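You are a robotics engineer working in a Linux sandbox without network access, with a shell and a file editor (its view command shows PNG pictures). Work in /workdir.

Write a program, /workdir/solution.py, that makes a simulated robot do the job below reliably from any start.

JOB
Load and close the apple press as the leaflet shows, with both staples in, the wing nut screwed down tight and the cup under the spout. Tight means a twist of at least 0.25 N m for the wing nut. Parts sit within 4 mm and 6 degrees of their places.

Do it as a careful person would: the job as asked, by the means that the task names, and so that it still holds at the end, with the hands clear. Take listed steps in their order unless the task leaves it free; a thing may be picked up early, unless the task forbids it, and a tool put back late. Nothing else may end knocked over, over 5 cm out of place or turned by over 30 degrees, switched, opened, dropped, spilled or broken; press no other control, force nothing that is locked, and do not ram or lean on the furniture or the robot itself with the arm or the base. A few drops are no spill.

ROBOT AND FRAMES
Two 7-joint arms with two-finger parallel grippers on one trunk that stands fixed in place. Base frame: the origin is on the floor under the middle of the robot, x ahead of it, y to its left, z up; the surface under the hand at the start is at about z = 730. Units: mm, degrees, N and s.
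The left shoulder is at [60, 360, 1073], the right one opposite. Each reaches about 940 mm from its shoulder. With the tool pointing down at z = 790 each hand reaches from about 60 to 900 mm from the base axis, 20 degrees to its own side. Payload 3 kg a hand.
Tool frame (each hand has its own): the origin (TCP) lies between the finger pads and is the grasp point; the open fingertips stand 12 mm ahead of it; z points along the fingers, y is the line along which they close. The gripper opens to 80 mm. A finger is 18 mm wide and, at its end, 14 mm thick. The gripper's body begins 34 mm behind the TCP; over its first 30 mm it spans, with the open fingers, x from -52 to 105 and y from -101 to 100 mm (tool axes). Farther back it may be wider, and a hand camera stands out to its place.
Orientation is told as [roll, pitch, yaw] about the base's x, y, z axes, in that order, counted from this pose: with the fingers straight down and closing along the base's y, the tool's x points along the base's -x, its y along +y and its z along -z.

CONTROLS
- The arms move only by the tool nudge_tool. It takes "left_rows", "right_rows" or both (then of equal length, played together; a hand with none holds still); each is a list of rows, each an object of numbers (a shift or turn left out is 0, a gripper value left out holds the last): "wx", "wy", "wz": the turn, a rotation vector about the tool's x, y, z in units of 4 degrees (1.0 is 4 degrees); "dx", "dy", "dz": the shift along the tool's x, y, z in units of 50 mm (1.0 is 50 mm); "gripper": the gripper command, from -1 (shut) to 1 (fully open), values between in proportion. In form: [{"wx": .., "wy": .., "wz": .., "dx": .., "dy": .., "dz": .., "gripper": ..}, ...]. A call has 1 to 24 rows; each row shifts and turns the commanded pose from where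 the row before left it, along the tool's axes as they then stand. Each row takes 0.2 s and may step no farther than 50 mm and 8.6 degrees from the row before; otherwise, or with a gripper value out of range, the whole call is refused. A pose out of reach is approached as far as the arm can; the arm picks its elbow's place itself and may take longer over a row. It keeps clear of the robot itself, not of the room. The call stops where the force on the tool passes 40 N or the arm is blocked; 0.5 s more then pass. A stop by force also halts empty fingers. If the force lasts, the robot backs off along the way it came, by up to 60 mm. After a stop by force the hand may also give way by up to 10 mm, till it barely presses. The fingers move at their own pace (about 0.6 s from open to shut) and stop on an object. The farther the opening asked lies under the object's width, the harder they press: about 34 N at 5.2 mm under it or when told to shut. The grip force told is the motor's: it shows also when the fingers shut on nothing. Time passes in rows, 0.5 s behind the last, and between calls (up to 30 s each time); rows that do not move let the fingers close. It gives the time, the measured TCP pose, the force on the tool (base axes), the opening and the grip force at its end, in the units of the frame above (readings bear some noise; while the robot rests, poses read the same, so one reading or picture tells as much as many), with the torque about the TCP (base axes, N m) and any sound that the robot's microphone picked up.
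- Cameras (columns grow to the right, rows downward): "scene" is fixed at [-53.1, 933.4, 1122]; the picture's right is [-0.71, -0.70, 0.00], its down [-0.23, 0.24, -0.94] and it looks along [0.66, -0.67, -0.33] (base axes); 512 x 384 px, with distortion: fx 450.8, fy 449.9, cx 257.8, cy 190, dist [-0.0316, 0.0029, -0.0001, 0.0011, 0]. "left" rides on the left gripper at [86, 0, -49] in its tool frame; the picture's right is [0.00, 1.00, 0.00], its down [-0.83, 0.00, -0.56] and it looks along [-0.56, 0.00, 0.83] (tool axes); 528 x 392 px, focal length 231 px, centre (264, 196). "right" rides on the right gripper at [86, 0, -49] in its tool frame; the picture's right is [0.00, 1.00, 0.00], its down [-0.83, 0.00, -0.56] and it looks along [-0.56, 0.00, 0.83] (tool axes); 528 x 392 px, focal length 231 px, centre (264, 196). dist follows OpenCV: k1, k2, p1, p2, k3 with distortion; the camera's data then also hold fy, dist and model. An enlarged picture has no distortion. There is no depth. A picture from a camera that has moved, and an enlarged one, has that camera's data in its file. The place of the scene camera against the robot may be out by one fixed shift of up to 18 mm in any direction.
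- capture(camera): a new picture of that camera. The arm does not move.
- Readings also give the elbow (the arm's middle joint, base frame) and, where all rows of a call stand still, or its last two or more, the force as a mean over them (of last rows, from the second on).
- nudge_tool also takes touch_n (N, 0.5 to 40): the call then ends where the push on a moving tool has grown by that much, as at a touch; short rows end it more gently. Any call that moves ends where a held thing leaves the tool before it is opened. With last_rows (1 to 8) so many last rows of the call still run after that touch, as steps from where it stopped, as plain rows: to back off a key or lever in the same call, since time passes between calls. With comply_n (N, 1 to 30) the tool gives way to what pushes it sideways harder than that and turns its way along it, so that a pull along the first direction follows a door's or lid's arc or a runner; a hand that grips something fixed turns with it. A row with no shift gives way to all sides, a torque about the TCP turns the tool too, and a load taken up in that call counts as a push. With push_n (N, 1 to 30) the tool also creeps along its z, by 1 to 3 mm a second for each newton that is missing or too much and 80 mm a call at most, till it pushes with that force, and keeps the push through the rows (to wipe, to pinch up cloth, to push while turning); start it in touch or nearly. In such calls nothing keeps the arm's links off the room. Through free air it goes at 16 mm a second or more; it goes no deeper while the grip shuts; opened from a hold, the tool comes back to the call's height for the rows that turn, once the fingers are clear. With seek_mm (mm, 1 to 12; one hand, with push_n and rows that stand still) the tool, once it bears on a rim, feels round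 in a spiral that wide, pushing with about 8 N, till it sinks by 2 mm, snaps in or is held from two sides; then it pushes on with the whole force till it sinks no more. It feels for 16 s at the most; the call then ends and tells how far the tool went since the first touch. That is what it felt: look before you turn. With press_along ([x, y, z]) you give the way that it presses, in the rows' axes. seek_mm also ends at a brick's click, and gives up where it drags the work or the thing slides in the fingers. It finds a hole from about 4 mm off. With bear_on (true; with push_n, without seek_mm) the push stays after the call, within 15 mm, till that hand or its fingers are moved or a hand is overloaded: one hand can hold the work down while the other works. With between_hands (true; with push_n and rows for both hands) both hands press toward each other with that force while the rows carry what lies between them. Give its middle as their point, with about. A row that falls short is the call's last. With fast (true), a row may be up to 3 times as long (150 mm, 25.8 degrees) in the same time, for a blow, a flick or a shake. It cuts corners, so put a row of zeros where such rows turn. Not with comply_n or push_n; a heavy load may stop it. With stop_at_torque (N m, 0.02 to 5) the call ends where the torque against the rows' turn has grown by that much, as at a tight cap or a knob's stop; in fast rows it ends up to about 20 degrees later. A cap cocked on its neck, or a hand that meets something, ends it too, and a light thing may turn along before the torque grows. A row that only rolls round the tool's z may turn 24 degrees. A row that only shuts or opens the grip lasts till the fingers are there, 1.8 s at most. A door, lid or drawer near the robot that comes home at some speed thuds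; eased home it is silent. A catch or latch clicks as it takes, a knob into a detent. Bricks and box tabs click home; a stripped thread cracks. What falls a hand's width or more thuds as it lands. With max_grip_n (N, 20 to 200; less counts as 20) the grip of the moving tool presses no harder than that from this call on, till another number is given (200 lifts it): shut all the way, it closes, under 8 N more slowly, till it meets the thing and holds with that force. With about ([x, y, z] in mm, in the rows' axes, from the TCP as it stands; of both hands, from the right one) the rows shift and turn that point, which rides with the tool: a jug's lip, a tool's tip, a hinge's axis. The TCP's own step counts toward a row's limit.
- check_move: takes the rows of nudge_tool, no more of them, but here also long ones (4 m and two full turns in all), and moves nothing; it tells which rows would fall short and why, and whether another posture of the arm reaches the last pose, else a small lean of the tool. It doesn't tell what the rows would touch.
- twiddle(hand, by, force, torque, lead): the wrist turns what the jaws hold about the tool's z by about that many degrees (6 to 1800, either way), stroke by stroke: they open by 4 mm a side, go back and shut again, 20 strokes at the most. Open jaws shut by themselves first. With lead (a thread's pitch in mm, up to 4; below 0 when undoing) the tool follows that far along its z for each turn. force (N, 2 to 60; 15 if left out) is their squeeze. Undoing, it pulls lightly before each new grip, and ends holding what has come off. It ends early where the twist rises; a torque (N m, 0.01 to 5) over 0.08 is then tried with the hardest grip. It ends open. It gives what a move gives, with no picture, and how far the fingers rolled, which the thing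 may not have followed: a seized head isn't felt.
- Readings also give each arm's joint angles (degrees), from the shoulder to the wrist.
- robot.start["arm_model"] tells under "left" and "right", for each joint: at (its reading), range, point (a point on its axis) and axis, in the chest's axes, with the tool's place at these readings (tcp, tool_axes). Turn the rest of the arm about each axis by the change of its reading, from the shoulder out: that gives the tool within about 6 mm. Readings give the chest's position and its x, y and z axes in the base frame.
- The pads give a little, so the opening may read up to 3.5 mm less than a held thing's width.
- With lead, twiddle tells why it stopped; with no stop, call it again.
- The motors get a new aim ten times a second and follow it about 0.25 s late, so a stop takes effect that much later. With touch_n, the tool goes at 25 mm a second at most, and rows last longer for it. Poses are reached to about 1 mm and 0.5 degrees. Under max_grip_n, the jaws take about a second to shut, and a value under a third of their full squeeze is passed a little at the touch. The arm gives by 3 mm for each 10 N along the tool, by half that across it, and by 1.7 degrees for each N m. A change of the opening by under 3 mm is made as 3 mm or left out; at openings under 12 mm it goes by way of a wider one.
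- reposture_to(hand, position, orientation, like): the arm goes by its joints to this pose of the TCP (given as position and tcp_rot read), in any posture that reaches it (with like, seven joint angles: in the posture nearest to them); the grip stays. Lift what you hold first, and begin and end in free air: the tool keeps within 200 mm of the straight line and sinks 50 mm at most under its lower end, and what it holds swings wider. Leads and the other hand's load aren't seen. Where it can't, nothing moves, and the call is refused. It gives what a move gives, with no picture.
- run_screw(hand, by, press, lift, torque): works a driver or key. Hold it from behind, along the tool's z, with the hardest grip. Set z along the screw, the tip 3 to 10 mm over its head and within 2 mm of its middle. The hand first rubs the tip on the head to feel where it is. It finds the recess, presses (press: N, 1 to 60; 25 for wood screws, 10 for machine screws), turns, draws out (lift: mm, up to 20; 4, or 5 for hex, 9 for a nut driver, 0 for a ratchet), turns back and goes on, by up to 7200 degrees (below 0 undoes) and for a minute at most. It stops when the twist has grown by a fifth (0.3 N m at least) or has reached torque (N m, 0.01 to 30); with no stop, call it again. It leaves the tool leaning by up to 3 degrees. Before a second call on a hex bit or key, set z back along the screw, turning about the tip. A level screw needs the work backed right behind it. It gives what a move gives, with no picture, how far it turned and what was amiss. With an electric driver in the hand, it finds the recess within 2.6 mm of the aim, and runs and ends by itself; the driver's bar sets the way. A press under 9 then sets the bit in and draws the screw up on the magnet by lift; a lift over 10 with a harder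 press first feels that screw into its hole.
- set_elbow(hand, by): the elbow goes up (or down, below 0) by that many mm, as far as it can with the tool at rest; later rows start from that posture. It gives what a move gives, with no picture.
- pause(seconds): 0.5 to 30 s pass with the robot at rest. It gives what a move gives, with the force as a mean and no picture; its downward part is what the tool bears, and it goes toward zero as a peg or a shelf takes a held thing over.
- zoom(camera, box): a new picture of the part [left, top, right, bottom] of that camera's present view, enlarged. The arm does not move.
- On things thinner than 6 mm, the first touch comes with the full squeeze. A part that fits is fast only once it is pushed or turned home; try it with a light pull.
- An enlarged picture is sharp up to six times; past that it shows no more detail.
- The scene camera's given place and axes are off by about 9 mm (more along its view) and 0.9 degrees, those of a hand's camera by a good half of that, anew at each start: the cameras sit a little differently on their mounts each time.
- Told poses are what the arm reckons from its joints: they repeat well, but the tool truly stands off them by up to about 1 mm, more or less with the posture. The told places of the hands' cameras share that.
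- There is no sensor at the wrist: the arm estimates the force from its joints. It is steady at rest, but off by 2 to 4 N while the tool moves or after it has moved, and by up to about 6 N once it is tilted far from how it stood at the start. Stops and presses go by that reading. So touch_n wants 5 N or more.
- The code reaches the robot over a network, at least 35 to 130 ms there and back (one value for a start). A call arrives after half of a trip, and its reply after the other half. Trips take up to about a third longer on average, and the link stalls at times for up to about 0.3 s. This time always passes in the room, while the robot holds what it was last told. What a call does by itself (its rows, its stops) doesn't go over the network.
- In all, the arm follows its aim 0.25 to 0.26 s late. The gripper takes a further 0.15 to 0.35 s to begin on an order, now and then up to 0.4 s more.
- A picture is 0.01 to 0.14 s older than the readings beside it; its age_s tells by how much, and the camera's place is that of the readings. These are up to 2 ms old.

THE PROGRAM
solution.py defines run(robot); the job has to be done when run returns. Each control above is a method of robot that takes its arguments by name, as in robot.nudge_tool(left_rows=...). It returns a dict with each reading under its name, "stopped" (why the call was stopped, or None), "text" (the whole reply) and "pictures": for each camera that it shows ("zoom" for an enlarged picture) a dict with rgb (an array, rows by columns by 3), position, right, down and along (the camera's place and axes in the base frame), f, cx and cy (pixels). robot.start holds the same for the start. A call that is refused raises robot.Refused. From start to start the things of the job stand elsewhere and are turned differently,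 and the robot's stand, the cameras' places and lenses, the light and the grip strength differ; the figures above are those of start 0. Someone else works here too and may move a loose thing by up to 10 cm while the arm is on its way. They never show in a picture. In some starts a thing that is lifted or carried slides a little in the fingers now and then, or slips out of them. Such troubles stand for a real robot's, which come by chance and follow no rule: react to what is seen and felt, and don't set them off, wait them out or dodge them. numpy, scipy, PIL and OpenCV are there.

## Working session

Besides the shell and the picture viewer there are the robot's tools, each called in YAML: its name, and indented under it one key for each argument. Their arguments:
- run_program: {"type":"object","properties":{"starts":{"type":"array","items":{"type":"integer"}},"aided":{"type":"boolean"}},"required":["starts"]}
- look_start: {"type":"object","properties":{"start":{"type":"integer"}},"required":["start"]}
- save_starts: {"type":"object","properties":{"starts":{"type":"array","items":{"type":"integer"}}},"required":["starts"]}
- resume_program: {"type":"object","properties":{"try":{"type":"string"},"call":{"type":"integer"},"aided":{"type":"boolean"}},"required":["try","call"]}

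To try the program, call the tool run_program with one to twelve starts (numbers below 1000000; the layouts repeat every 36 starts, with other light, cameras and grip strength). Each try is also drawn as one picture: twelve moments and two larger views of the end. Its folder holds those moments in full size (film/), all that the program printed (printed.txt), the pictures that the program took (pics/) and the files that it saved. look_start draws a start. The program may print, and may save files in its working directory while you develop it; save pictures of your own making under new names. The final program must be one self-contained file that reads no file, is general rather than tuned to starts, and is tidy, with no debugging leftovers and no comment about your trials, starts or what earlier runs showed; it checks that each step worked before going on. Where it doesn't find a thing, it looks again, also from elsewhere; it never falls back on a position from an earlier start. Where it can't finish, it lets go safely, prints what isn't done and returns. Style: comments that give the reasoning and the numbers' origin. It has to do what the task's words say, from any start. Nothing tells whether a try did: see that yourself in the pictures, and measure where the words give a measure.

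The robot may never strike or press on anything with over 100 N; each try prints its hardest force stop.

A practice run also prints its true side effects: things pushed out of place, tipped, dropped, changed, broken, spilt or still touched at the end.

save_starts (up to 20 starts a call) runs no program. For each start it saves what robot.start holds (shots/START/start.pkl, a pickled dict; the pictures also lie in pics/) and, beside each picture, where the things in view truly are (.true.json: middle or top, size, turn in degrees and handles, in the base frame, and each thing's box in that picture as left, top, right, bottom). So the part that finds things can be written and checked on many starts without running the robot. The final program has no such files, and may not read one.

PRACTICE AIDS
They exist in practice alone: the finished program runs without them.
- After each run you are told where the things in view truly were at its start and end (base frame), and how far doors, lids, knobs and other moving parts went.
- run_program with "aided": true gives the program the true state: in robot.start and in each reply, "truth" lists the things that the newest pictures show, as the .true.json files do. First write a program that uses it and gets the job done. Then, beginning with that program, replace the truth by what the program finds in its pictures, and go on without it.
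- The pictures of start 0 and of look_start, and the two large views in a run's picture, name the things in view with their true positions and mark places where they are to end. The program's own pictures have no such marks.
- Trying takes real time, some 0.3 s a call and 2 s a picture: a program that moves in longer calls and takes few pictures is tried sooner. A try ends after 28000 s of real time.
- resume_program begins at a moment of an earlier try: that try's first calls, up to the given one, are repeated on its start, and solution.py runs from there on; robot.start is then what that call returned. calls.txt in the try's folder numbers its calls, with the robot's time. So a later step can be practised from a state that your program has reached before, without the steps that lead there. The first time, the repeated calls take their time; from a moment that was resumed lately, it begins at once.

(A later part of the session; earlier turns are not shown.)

```bash
cd /workdir && cat dev/src/10_geometry.py dev/src/20_parts.py
```

```text
"""Loads and closes the apple press with two arms, guided by the hand cameras.

The parts are found in a survey of the table and measured by fitting solid models to
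the edges in the pictures. A planner picks hand and grip for each part; the screw
stands high above most places, so the hand mostly has to lean. A part that no grip
takes straight to its place is put down on a free spot first. Each part is looked at
before the grip, in the hand, and in its place. Units: mm, degrees, N.
"""
import itertools
from collections import Counter
from contextlib import suppress
from dataclasses import dataclass, replace
from functools import cache, cached_property

import cv2
import numpy as np
from numpy.linalg import inv, norm
from scipy.ndimage import maximum_filter1d
from scipy.spatial import ConvexHull, cKDTree
from scipy.spatial.transform import Rotation

HANDS = ("left", "right")
TABLE = 730.0  # height of the table, from the task


class Trouble(Exception):
    """A step did not work. The text tells what was seen or felt; thing is what to take another look at."""

    def __init__(self, text, thing=None):
        super().__init__(text)
        self.thing = thing


class Lost(Trouble):
    """A thing has to be looked for anew."""

    def __init__(self, thing, how="is no longer where it was"):
        super().__init__(f"the {thing.kind.name} {how}", thing)


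def besides(things, *left_out):
    return [thing for thing in things if thing not in left_out]


# ---------------------------------------------------------------- frames and solids

def rot(vector):
    return Rotation.from_rotvec(vector, degrees=True).as_matrix()


def rotvec(matrix):
    return Rotation.from_matrix(matrix).as_rotvec(degrees=True)


def frame(position=(0, 0, 0), axes=np.eye(3)):
    pose = np.eye(4)
    pose[:3, :3], pose[:3, 3] = axes, position
    return pose


def upright(x, y, z, yaw):
    return frame((x, y, z), rot([0, 0, yaw]))


def twist(step):
    """The frame for three shifts and three turns."""
    return frame(step[:3], rot(step[3:6]))


def apply(pose, points):
    return np.asarray(points, float) @ pose[:3, :3].T + pose[:3, 3]


def shifted(pose, x=0.0, y=0.0, z=0.0):
    return frame((x, y, z)) @ pose


def at_height(pose, z):
    return shifted(pose, z=z - pose[2, 3])


def yaw_of(pose):
    return np.degrees(np.arctan2(pose[1, 0] - pose[0, 1], pose[0, 0] + pose[1, 1]))


def tilt_of(pose):
    return np.degrees(np.arccos(np.clip(pose[2, 2], -1, 1)))


def wrap(angle, period=360.0):
    return (angle + period / 2) % period - period / 2


def between(start, end, share):
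    turn = rot(share * rotvec(end[:3, :3] @ start[:3, :3].T))
    return frame(start[:3, 3] + share * (end[:3, 3] - start[:3, 3]), turn @ start[:3, :3])


def apart(first, second):
    """Distance and angle between two frames."""
    return norm(first[:3, 3] - second[:3, 3]), norm(rotvec(first[:3, :3].T @ second[:3, :3]))


def box(x0, x1, y0, y1, z0, z1):
    return np.array(list(itertools.product((x0, x1), (y0, y1), (z0, z1))), float)


def arc(radius, z, first, last, count, x=0.0, y=0.0):
    angle = np.radians(np.linspace(first, last, count))
    return np.c_[x + radius * np.cos(angle), y + radius * np.sin(angle), np.full(count, float(z))]


def circle(radius, z, x=0.0, y=0.0, count=36):
    return arc(radius, z, 0, 360 - 360 / count, count, x, y)


def lathe(profile, x=0.0, y=0.0, count=36):
    return np.vstack([circle(radius, z, x, y, count) for radius, z in profile])


def segment(radius, chord, z, count=19):
    """The outline of the part of a disc that lies beyond y = chord."""
    first = np.degrees(np.arcsin(chord / radius))
    return arc(radius, z, first, 180 - first, count)


class Solid:
    """The convex hull of some points; a plain one hides things but shows no edges."""

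    def __init__(self, points, plain=False):
        hull = ConvexHull(points)
        faces = hull.equations
        self.corners = hull.points[hull.vertices]
        self.triangles = hull.points[hull.simplices]
        self.planes = faces[np.unique(np.round(faces, 4), axis=0, return_index=True)[1]]
        self.middle = self.corners.mean(0)
        self.radius = norm(self.corners - self.middle, axis=1).max()
        edges = [[*hull.points[np.delete(hull.simplices[i], k)], faces[i, :3], faces[j, :3]]
                 for i in range(len(faces)) for k, j in enumerate(hull.neighbors[i])
                 if j > i and faces[i, :3] @ faces[j, :3] < 0.99999 and not plain]
        self.edges = np.array(edges).reshape(-1, 4, 3)  # two ends, two face normals

    def surface(self, gap):
        """Points all over the solid, about gap apart."""
        points = []
        for a, b, c in self.triangles:
            count = int(np.ceil(max(norm(a - b), norm(b - c), norm(c - a)) / gap)) * 2
            i, j = np.tril_indices(count + 1)
            points.append(a + np.outer(i, b - a) / count + np.outer(j, c - b) / count)
        points = np.vstack([self.corners] + points)
        keep = np.unique(np.round(points / gap), axis=0, return_index=True)[1]
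        return points[np.union1d(keep, np.arange(len(self.corners)))]


class Shape:
    """Convex solids, and closed lines drawn on their level faces (holes, rims, the cup's ring)."""

    def __init__(self, solids, lines=()):
        self.solids = solids
        self.corners = np.vstack([solid.corners for solid in solids])
        self.middle = (self.corners.min(0) + self.corners.max(0)) / 2
        self.radius = norm(self.corners - self.middle, axis=1).max()
        drawn = [np.stack([line, np.roll(line, 1, 0), 0 * line + [0, 0, 1], 0 * line], 1) for line in lines]
        self.edges = np.vstack([solid.edges for solid in solids] + drawn)

    def surface(self, gap):
        return np.vstack([solid.surface(gap) for solid in self.solids])

    def reach(self, eye, rays, swell):
        """How far each ray from the eye gets before it meets the shape, grown by swell."""
        reach = np.full(len(rays), np.inf)
        for solid in self.solids:
            middle = solid.middle - eye
            near = np.flatnonzero(middle @ middle - (rays @ middle) ** 2 < (solid.radius + 5) ** 2)
            if len(near):
                slope = rays[near] @ solid.planes[:, :3].T + 1e-12
                cuts = (swell - solid.planes[:, :3] @ eye - solid.planes[:, 3]) / slope
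                enters = np.where(slope < 0, cuts, 0).max(1)
                leaves = np.where(slope > 0, cuts, np.inf).min(1)
                reach[near] = np.minimum(reach[near], np.where(enters < leaves, enters, np.inf))
        return reach

    def outline(self, eye, gap):
        """Points on the silhouette and the creases in sight, with their directions.

        They are gap radians apart as seen from the eye, or more where that gives over 600.
        """
        a, b, first, second = self.edges.transpose(1, 0, 2)
        front, back = ((eye - a) * first).sum(1) > 0, ((eye - a) * second).sum(1) > 0
        shown = (front != back) | (front & ((first * second).sum(1) < 0.5))
        a, b = a[shown], b[shown]
        length = norm(np.cross(a - eye, b - eye), axis=1) / (((a + b) / 2 - eye) ** 2).sum(1)
        ends = np.cumsum(length)
        along = np.arange(gap / 2, ends[-1], max(gap, ends[-1] / 600))
        k = np.searchsorted(ends, along)
        points = b[k] - (b - a)[k] * ((ends[k] - along) / length[k])[:, None]
        distance = norm(points - eye, axis=1)
        seen = self.reach(eye, (points - eye) / distance[:, None], -0.15) > distance - 0.4
        return points[seen], ((b - a) / norm(b - a, axis=1)[:, None])[k[seen]]

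    def holds(self, points, swell):
        """Which points lie in the shape, grown by swell."""
        return np.any([(points @ solid.planes[:, :3].T + solid.planes[:, 3]).max(-1) < swell
                       for solid in self.solids], 0)

# ---------------------------------------------------------------- the parts
# Sizes are measured in enlarged pictures of the parts. Each frame lies on the part's
# foot; for half-round parts in the middle of the full circle, the part towards +y.
# The stand's frame lies on the table under the screw, x towards the spout.

BASE_TOP, SPOUT_FOOT, TRAY_FLOOR, DISC_TOP, SCREW_TOP = 18.0, 70.4, 76.0, 80.0, 248.0
BAG_HEIGHT, BASKET_HEIGHT, LUG_TOP = 74.0, 88.0, 74.0
BOARD_THICKNESS, BLOCK_HEIGHT, PLATE_HEIGHT = 12.0, 22.0, 20.0
STAVE_PITCH, HOLE_X, HOLE_Y, RING_X = 16.15, 95.0, 12.0, 146.0
PRONG, HOLDER_TOP, HOLDER_SEAT = 30.0, 34.0, 31.0


def stand_shape(plain=False):
    return Shape([Solid(box(-109.2, 189.4, -109.4, 109.4, 0, BASE_TOP - 0.6), plain),
                  Solid(lathe([(103, 72), (103, 89.8)], count=48), plain),
                  Solid(box(102, 129, -12, 12, SPOUT_FOOT, 89.8), plain),
                  Solid(lathe([(7.9, DISC_TOP), (7.9, SCREW_TOP - 2.5), (6, SCREW_TOP - 0.5)], count=20))],
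                 [circle(radius, BASE_TOP + 0.4, RING_X) for radius in (28.7, 31.3)] + [circle(98.9, 90, count=48)])


def bag_shape():
    profile = [(67, 17, 0), (71, 15, 6), (71.6, 14.8, 20), (71.4, 15, 66), (68.3, 16.1, 71), (65, 17.2, 73.3),
               (60, 21, BAG_HEIGHT)]
    return Shape([Solid(np.vstack([segment(*ring) for ring in profile]))])


def basket_shape():
    staves = [Solid(apply(upright(0, 0, 0, 90 + k * STAVE_PITCH), box(75.3, 83, -8.6, 8.6, 0, BASKET_HEIGHT - 0.2)))
              for k in range(-5, 6)]
    lugs = [Solid(box(83, 103.8, 4.1, 19.7, 58, LUG_TOP) * [side, 1, 1]) for side in (1, -1)]
    return Shape(staves + lugs, [circle(3.5, LUG_TOP + 0.2, side * HOLE_X, HOLE_Y, 16) for side in (1, -1)])


def staple_shape():
    prongs = [Solid(lathe([(1.1, 0), (2.4, 5), (2.4, PRONG + 1)], y=side * 11.6, count=12)) for side in (1, -1)]
    return Shape(prongs + [Solid(box(-3.5, 3.5, -15.6, 15.6, PRONG + 0.9, PRONG + 6)),
                           Solid(box(-1.9, 1.9, -10.7, 10.7, PRONG + 6, PRONG + 30))])


def holder_shape():
    return Shape([Solid(box(-18, 18, -55, 55, 0, HOLDER_TOP - 0.5)), Solid(box(-28, 28, -60, 60, 0, 2.5))])


def board_shape():
    plank = np.vstack([segment(73.8, 2.2, z) for z in (0, BOARD_THICKNESS - 0.4)])
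    return Shape([Solid(plank), Solid(box(-19.6, 19.6, 34.4, 48.5, BOARD_THICKNESS - 0.4, 27.2))])


def block_shape():
    return Shape([Solid(box(-11.7, 11.7, -49.5, 49.5, 0, BLOCK_HEIGHT - 0.4))])


def plate_shape():
    return Shape([Solid(lathe([(44.1, 0), (44.1, 5.6)])), Solid(lathe([(17, 5.6), (17, PLATE_HEIGHT)]))],
                 [circle(8.8, PLATE_HEIGHT + 0.2)])


def nut_shape():
    wings = [Solid(lathe([(radius, side * a), (radius, side * b)], count=16)[:, [2, 0, 1]] + [0, 0, 18])
             for side in (1, -1) for radius, a, b in ((5.6, 17, 45), (8.4, 45, 58))]
    return Shape([Solid(lathe([(18, 0), (18, 30)]))] + wings, [circle(8, 30.2)])


def cup_shape():
    return Shape([Solid(lathe([(22.9, 0), (27.1, 44.5)]))], [circle(23.9, 44.7)])


def leaflet_shape():
    # An A3 card that leans back on a prop; x runs along its lower edge, y backwards.
    return Shape([Solid(np.vstack([box(-211, 211, -88, -86, 0, 0), box(-211, 211, 58, 60, 258, 258)])),
                  Solid(np.vstack([box(-200, 200, -80, 88, 0, 0), box(-200, 200, 56, 57, 248, 248)]), plain=True)])


# ---------------------------------------------------------------- the gripper and its grips

DOWN = np.diag([-1.0, 1.0, -1.0])  # the tool's axes at roll = pitch = yaw = 0
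CAMERA = frame((86, 0, -49), Rotation.from_matrix([[0, -0.827, -0.562], [1, 0, 0], [0, -0.562, 0.827]]).as_matrix())
SIGHT = rot([0, -24, 0])[:, 2]  # the middle of what the camera sees past the fingers

# Tool frame; from the task's figures and from pictures taken by the other hand.
# A finger's y counts from its pad.
FINGER = Shape([Solid(box(-8.6, 8.6, 0, 9.5, -6, 9.6)), Solid(box(-8.6, 8.6, 9.6, 14.5, -6, 9.6)),
                Solid(np.vstack([box(-8.6, 8.6, 8.4, 15.9, -6, -6), box(-11, 11, 17.5, 25, -23.4, -23.4)])),
                Solid(box(-11, 11, 12.5, 25, -40, -23.4), plain=True)])
HOUSING = Shape([Solid(np.vstack([box(-19, 19, -102, 101, -35, -35), box(-25, 25, -104, 101, -112, -112)])),
                 Solid(box(-52, -28, -17, 17, -77, -40)),
                 Solid(box(74, 108, -14, 14, -70, -33)),
                 Solid(np.vstack([box(74, 80, -5, 5, -68, -56), box(22, 28, -5, 5, -108, -96)])),
                 Solid(lathe([(46, -105), (46, -260)], count=12)),
                 Solid(box(-40, 40, -90, -40, -152, -108))])
FINGER_POINTS = np.vstack([FINGER.surface(4), Solid(box(-9, 9, 0, 14, 9, 12)).surface(4)])  # it touches 12 mm ahead
HOUSING_POINTS = HOUSING.surface(9)


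def finger_points(opening):
    one = FINGER_POINTS + [0, opening / 2, 0]
    return np.vstack([one, one * [1, -1, 1]])


def in_hand(points, opening, swell):
    """Which points, in the tool's frame, lie in the gripper, grown by swell."""
    folded = np.c_[points[:, 0], np.abs(points[:, 1]) - opening / 2, points[:, 2]]
    return HOUSING.holds(points, swell) | FINGER.holds(folded, swell)


def tool_axes(heading, lean, roll=0.0):
    """The hand leans towards the heading, the camera on its upper side; below 0 away from it."""
    return rot([0, 0, heading]) @ rot([roll, 0, 0]) @ rot([0, lean, 0]) @ DOWN


class Grip:
    """A way to hold a part: the tool's frame in the part's. Low cost means a surer hold.

    A grip that is rolled or skewed against the part's faces, which may themselves slant, gets to more
    places. The part may then turn between the pads, so such a grip is not exact: it only serves to move it aside.
    """

    def __init__(self, x, y, tip, heading, lean, width, cost=0.0, roll=0.0, skew=0.0, exact=True, slant=0.0):
        # tip is the height of the fingers' lowest corner: 12 mm ahead of the TCP, 9 mm aside.
        depth = 12 * np.cos(np.radians(lean)) + 9 * abs(np.sin(np.radians(lean)))
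        self.tool = frame((x, y, tip + depth), tool_axes(heading + skew, lean, slant + roll))
        self.width, self.lean, self.roll, self.skew, self.rest = width, lean, roll, skew, None
        self.span = width / np.cos(np.radians(skew)) + 18 * np.tan(np.radians([abs(skew), abs(roll)])).sum()
        self.exact = exact and not roll and not skew
        self.cost = cost + abs(lean) / 60 + abs(roll) / 8 + abs(skew) / 18

    def swung(self, pose):
        """Where a skewed grip may turn the part to while the jaws shut."""
        middle = apply(pose, self.tool[:3, 3])
        return frame(middle, rot([0, 0, self.skew])) @ frame(-middle) @ pose


def bag_grips():
    # Across the bag. At the press the inner finger has to pass the screw, hence off the middle.
    for x, heading, lean in itertools.product((0, 26, -26), (0, 180), (0, 15, -15, 25, -25, 35, 45)):
        back = np.sqrt(72 ** 2 - max(abs(x) - 9, 0) ** 2)
        yield Grip(x, (15 + back) / 2, 46 + max(lean - 30, 0) / 4, heading, lean, back - 15, abs(x) / 40)
    # At the edge of the reach also nearer to an end, where the two faces are askew anyway.
    for x, heading, lean in itertools.product((0, 26, -26, 44, -44), (0, 180), (0, -30, 30, 45)):
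        back, wedge = np.sqrt(72 ** 2 - x ** 2), np.degrees(np.arcsin(x / 72)) / 2
        for roll, skew in itertools.product((0, 12, -12, 22, -22), (0, 15, -15, 30, -30)):
            yield Grip(x, (15 + back) / 2, 54, heading, lean, back - 14, abs(x) / 25, roll, skew - wedge, exact=False)


def basket_grips():
    # On the top of one stave; the middle ones carry the half in balance. At the press
    # only 10 mm of it stand above the bag, so the shallow grip is for taking it from there.
    for k, flip, lean in itertools.product(range(-4, 5), (0, 180), (0, -25, 25, 45, 52)):
        x, y, _ = apply(upright(0, 0, 0, k * STAVE_PITCH), [0, 79.2, 0])
        for depth, cost in ((15, 0), (8.5, 2)):
            yield Grip(x, y, BASKET_HEIGHT - depth, k * STAVE_PITCH + flip, lean, 9, cost + 0.15 * k * k)


def staple_grips():
    # By the tab's narrow sides the gripper's long body passes beside the screw.
    # The more the hand leans, the less of the prongs its camera sees.
    for (x, tip), heading, lean in itertools.product(((2, 11), (-2, 11), (0, 16)), (0, 180), (0, -15, -30, 20, 40)):
        yield Grip(x, 0, PRONG + tip, heading, lean, 22, max(lean, 0) / 40 + (tip - 11) / 20)
    for heading, lean in itertools.product((90, -90), (0, -25, 25, 45)):
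        yield Grip(0, 0, PRONG + 11, heading, lean, 5, 1.0)
    # At the edge of the reach, to lay it down nearer by.
    for heading, lean in itertools.product(range(0, 360, 90), (-42, 58)):
        yield Grip(0, 0, PRONG + 13, heading, lean, 5 if heading % 180 else 22, 1.0, exact=False)


def board_grips():
    # By the handle, lengthwise or across.
    for flip, lean in itertools.product((0, 180), (0, -20, 20, -35, 35, 45)):
        yield Grip(0, 41.4, BOARD_THICKNESS + 2, 90 + flip, lean, 39.5)
        for x in (0, 10, -10):
            yield Grip(x, 41.4, BOARD_THICKNESS + 2, flip, lean, 14.5, 0.2 + abs(x) / 40)


def block_grips():
    for y, heading, lean in itertools.product((0, 14, -14, 26, -26), (90, -90), (0, -20, 20, -35, 35, 45)):
        yield Grip(0, y, 3, heading, lean, 24, abs(y) / 40)
    # Next to the press or the leaflet, the gripper's long body has to turn or tilt away.
    for y, heading, lean, side in itertools.product((0, 32, -32), (90, -90), (0, -35, 35), (1, -1)):
        for roll, skew in ((0, 30), (0, 45), (15, 0), (15, 30), (-15, 30)):
            yield Grip(0, y, 13 if roll else 3, heading, lean, 24, abs(y) / 40, side * roll, side * skew)


def plate_grips():
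    for heading, lean in itertools.product(range(0, 360, 30), (0, -20, 20, 35)):
        yield Grip(0, 0, 7.5, heading, lean, 34)


def chord_grips():
    # Upside down, the plate shows only its disc, which is wider than the jaws open. They take a chord 24 mm off its middle.
    for heading, side in itertools.product(range(0, 360, 30), (1, -1)):
        yield Grip(*rot([0, 0, heading])[:2, 0] * side * (24 + 9), 6, heading, 0, 74)


def nut_grips():
    # By the hub; the wings pass out between the fingers up to 40 degrees askew.
    for flip, askew, tip in itertools.product((0, 180), (0, 20, -20, 40, -40), (9, 18)):
        for lean, roll in ((0, 0), (-25, 0), (25, 0), (0, 15), (0, -15)):
            yield Grip(0, 0, tip, flip + askew, lean, 36, abs(askew) / 50 + (tip - 9) / 20, roll, exact=not lean)


def cup_grips():
    # A high grip, a little off the middle, keeps the hand clearer of the spout.
    for heading in range(0, 360, 15):
        for lean in (0, -15, -28, -40, 20, 40, 58):
            yield Grip(0, 0, 19, heading, lean, 52.5)
        for lean in (0, -10, -21):
            yield Grip(*rot([0, 0, heading])[:2, 0] * -5, 33, heading, lean, 53.5, 0.6)


def pinches(spots, tip, heading, width, slant=0.0, cost=0.0):
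    """Grips on a part that has tipped over, at spots which leave room for the other hand."""
    return [Grip(x, y, tip, heading + flip, lean, width, cost, roll, skew, slant=slant * np.cos(np.radians(flip)))
            for (x, y), flip, lean in itertools.product(spots, (0, 180), (0, -20, 20, 40))
            for roll, skew in ((0, 0), (0, 25), (0, -25), (0, 45), (0, -45), (18, 0), (-18, 0))]


class Rest:
    """A way for a part to lie on something level; turn takes it there from upright.

    period is the turn about the vertical after which it looks the same, 0 if it is round, and
    levels are the heights at which its section is telling. The grips are given as it lies.
    """

    def __init__(self, shape, turn, period, levels, grips=()):
        axes = rot(turn)
        self.frame = frame((0, 0, -(shape.corners @ axes[2]).min()), axes)
        self.centred = shifted(self.frame, *-(axes @ shape.middle)[:2])
        self.period, self.yaws, self.levels = period, range(0, period or 10, 10), levels
        self.choices = list(itertools.product(HANDS, grips := list(grips)))
        for grip in grips:
            grip.tool, grip.rest = inv(self.frame) @ grip.tool, self

    def at(self, x, y, z, yaw):
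        """The part's frame when it lies like this, its middle over a point."""
        return upright(x, y, z, yaw) @ self.centred

    def tilt(self, pose):
        return tilt_of(pose @ inv(self.frame))


class Kind:
    """A sort of part. tint is its colour against the table's (see tints_of); its first rest is upright."""

    def __init__(self, name, shape, count, tint, upright_rest, *other_rests):
        self.name, self.shape, self.count, self.tint = name, shape, count, tint
        self.upright = Rest(shape, (0, 0, 0), *upright_rest)
        self.rests = [self.upright] + [Rest(shape, *rest) for rest in other_rests]
        self.points = shape.surface(9)
        self.core = np.vstack([0.6 * solid.surface(9) + 0.4 * solid.middle for solid in shape.solids])


FINGERTIP = Kind("finger", FINGER, 2, None, (360, ()))
GRIPPER = Kind("gripper", HOUSING, 2, None, (360, ()))
STAND = Kind("stand", stand_shape(), 1, (1.1, 0.18), (360, (17, 86)))
RING = Kind("ring", stand_shape(plain=True), 1, None, (360, ()))  # the stand, seen by the mark for the cup
LEAFLET = Kind("leaflet", leaflet_shape(), 1, None, (360, (2,)))
LEAFLET.upright.yaws = range(-120, -55, 5)  # it faces its reader
HOLDER = Kind("staple holder", holder_shape(), 1, (0.23, 0.38), (180, (33,)))
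BAG = Kind("bag", bag_shape(), 2, (0.12, 0.26), (360, (25, 62), bag_grips()),
           ((90, 0, 0), 360, (20,), pinches([(30, -37), (-30, -37)], 18, 0, BAG_HEIGHT)),
           ((-90, 0, 0), 360, (54,), pinches([(30, 37), (-30, 37)], 27, 0, BAG_HEIGHT)))
BASKET = Kind("basket half", basket_shape(), 2, (0.25, 0.25), (360, (40, 86), basket_grips()),
              ((-90, 0, 0), 360, (6, 72), pinches([(79, 25)], 64, 90, 10, 9) + pinches([(-79, 25)], 64, 90, 10, -9)),
              ((90, 0, 0), 360, (10, 74), pinches([(HOLE_X + 1, -66), (-HOLE_X - 1, -66)], 2, 0, 16)),
              ((0, 180, 0), 360, (40, 86), [grip for grip in basket_grips() if grip.cost < 1.1 and abs(grip.lean) < 50]))
STAPLE = Kind("staple", staple_shape(), 2, (0.25, 0.6), (180, (PRONG + 3,), staple_grips()),
              ((0, 90, 0), 360, (5,), pinches([(PRONG - 1, 0)], 1, 0, 31) + pinches([(14, 0)], 1, 0, 28, cost=1)
               + pinches([(PRONG + 20, 0)], 1, 0, 22, cost=1)))
BOARD = Kind("board", board_shape(), 2, (0.15, 0.29), (360, (11,), board_grips()),
             ((154, 0, 0), 360, (22,), pinches([(0, -37)], 13, 0, 72, -13)))
BLOCK = Kind("block", block_shape(), 4, (0.25, 0.15), (180, (21,), block_grips()),
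             ((0, 90, 0), 180, (23,), pinches([(11, 34), (11, -34)], 4, 90, BLOCK_HEIGHT)))
PLATE = Kind("thrust plate", plate_shape(), 1, (-0.55, 0.13), (0, (5,), plate_grips()),
             ((180, 0, 0), 0, (19,), chord_grips()))
NUT = Kind("wing nut", nut_shape(), 1, (0.9, 0.08), (180, (18,), nut_grips()),
           ((90, 0, 0), 360, (18,), pinches([(33, -18), (-33, -18)], 7, 0, 11) + pinches([(50, -18), (-50, -18)], 7, 0, 17)
            + pinches([(0, -15)], 7, 0, 30) + pinches([(0, -1)], 7, 90, 36, cost=1)),
           ((180, 0, 0), 180, (12,), pinches([(33, 0), (-33, 0)], 2, 0, 11) + pinches([(0, 0)], 9, 0, 36)))
CUP = Kind("cup", cup_shape(), 1, (-0.02, -0.07), (0, (43,), cup_grips()),
           ((0, 84.6, 0), 360, (25,), pinches([(13, 0)], 14, 0, 49)),
           ((0, 180, 0), 0, (43,), [grip for heading in (0, 60, 120) for grip in pinches([(0, 0)], 27, heading, 48)]))


class Thing:
    """A part and where it is believed to be; place is set once it sits on the press."""

    def __init__(self, kind, pose):
        self.kind, self.pose, self.place, self.detours = kind, pose, None, 0

    def middle(self):
        return apply(self.pose, self.kind.shape.middle)

    @property
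    def rest(self):
        return min(self.kind.rests, key=lambda rest: rest.tilt(self.pose))

    def slack(self, shift):
        """The spread (see Body) if it may be off by about this much. What lies level is kept level."""
        turn, askew = min(shift, 60 * shift / self.kind.shape.radius), self.rest.tilt(self.pose) > 0.01
        return shift, shift, askew, askew, askew, turn if self.rest.period or askew else 0

    def reach(self, eye, rays):
        """How far each ray from the eye gets before it comes within 1 mm of the thing."""
        reach = np.full(len(rays), np.inf)
        near = norm(np.cross(rays, self.middle() - eye), axis=1) < self.kind.shape.radius + 1
        if near.any():
            reach[near] = self.kind.shape.reach(apply(inv(self.pose), eye), rays[near] @ self.pose[:3, :3], 1.0)
        return reach


def fingers_at(tool, opening):
    return [Thing(FINGERTIP, tool @ upright(0, 0, 0, yaw) @ frame((0, opening / 2, 0))) for yaw in (0, 180)]


class Place:
    """Where a part goes, in the stand's frame.

    It comes in level from the offset entry, at the height rise above the place, and
    then sinks. It may stop short by fall: where the fingers find no room, or the thread begins.
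    """

    def __init__(self, kind, pose, entry=(0, 0), rise=20.0, fall=0.0, period=None):
        self.kind, self.pose, self.entry, self.rise, self.fall = kind, pose, entry, rise, fall
        self.period = kind.upright.period if period is None else period

    def poses(self):
        return [self.pose @ upright(0, 0, 0, yaw) for yaw in range(0, 360, self.period or 30)]


def leaflet_steps():
    """The leaflet's steps 2 to 10; x and y are scaled off its view from above."""
    boards = DISC_TOP + BAG_HEIGHT
    lower = boards + BOARD_THICKNESS
    upper = lower + BLOCK_HEIGHT
    plate = upper + BLOCK_HEIGHT
    nut = plate + PLATE_HEIGHT
    sides = (1, -1)
    # The bags go a little further out, since the basket can only push them inwards.
    return [[Place(BAG, upright(0, 0.8 * s, DISC_TOP, 90 - 90 * s), (0, 45 * s), 25) for s in sides],
            [Place(BASKET, upright(0, 0, TRAY_FLOOR, 90 - 90 * s), (0, 60 * s), 30, fall=8) for s in sides],
            [Place(STAPLE, upright(HOLE_X * s, 0, TRAY_FLOOR + LUG_TOP - PRONG, 0), (15 * s, 0), PRONG + 8)
             for s in sides],
            [Place(BOARD, upright(0, 0, boards, 90 - 90 * s), (0, 40 * s), 42) for s in sides],
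            [Place(BLOCK, upright(40 * s, 0, lower, 0), (20 * s, 0), 28) for s in sides],
            [Place(BLOCK, upright(0, 30 * s, upper, 90), (0, 25 * s), 15) for s in sides],
            [Place(PLATE, upright(0, 0, plate, 0), rise=SCREW_TOP - plate + 8)],
            [Place(NUT, upright(0, 0, nut, 0), rise=SCREW_TOP - nut + 8, fall=SCREW_TOP - nut - 6, period=0)],
            [Place(CUP, upright(RING_X, 0, BASE_TOP, 0), (16, 0), 4)]]
```

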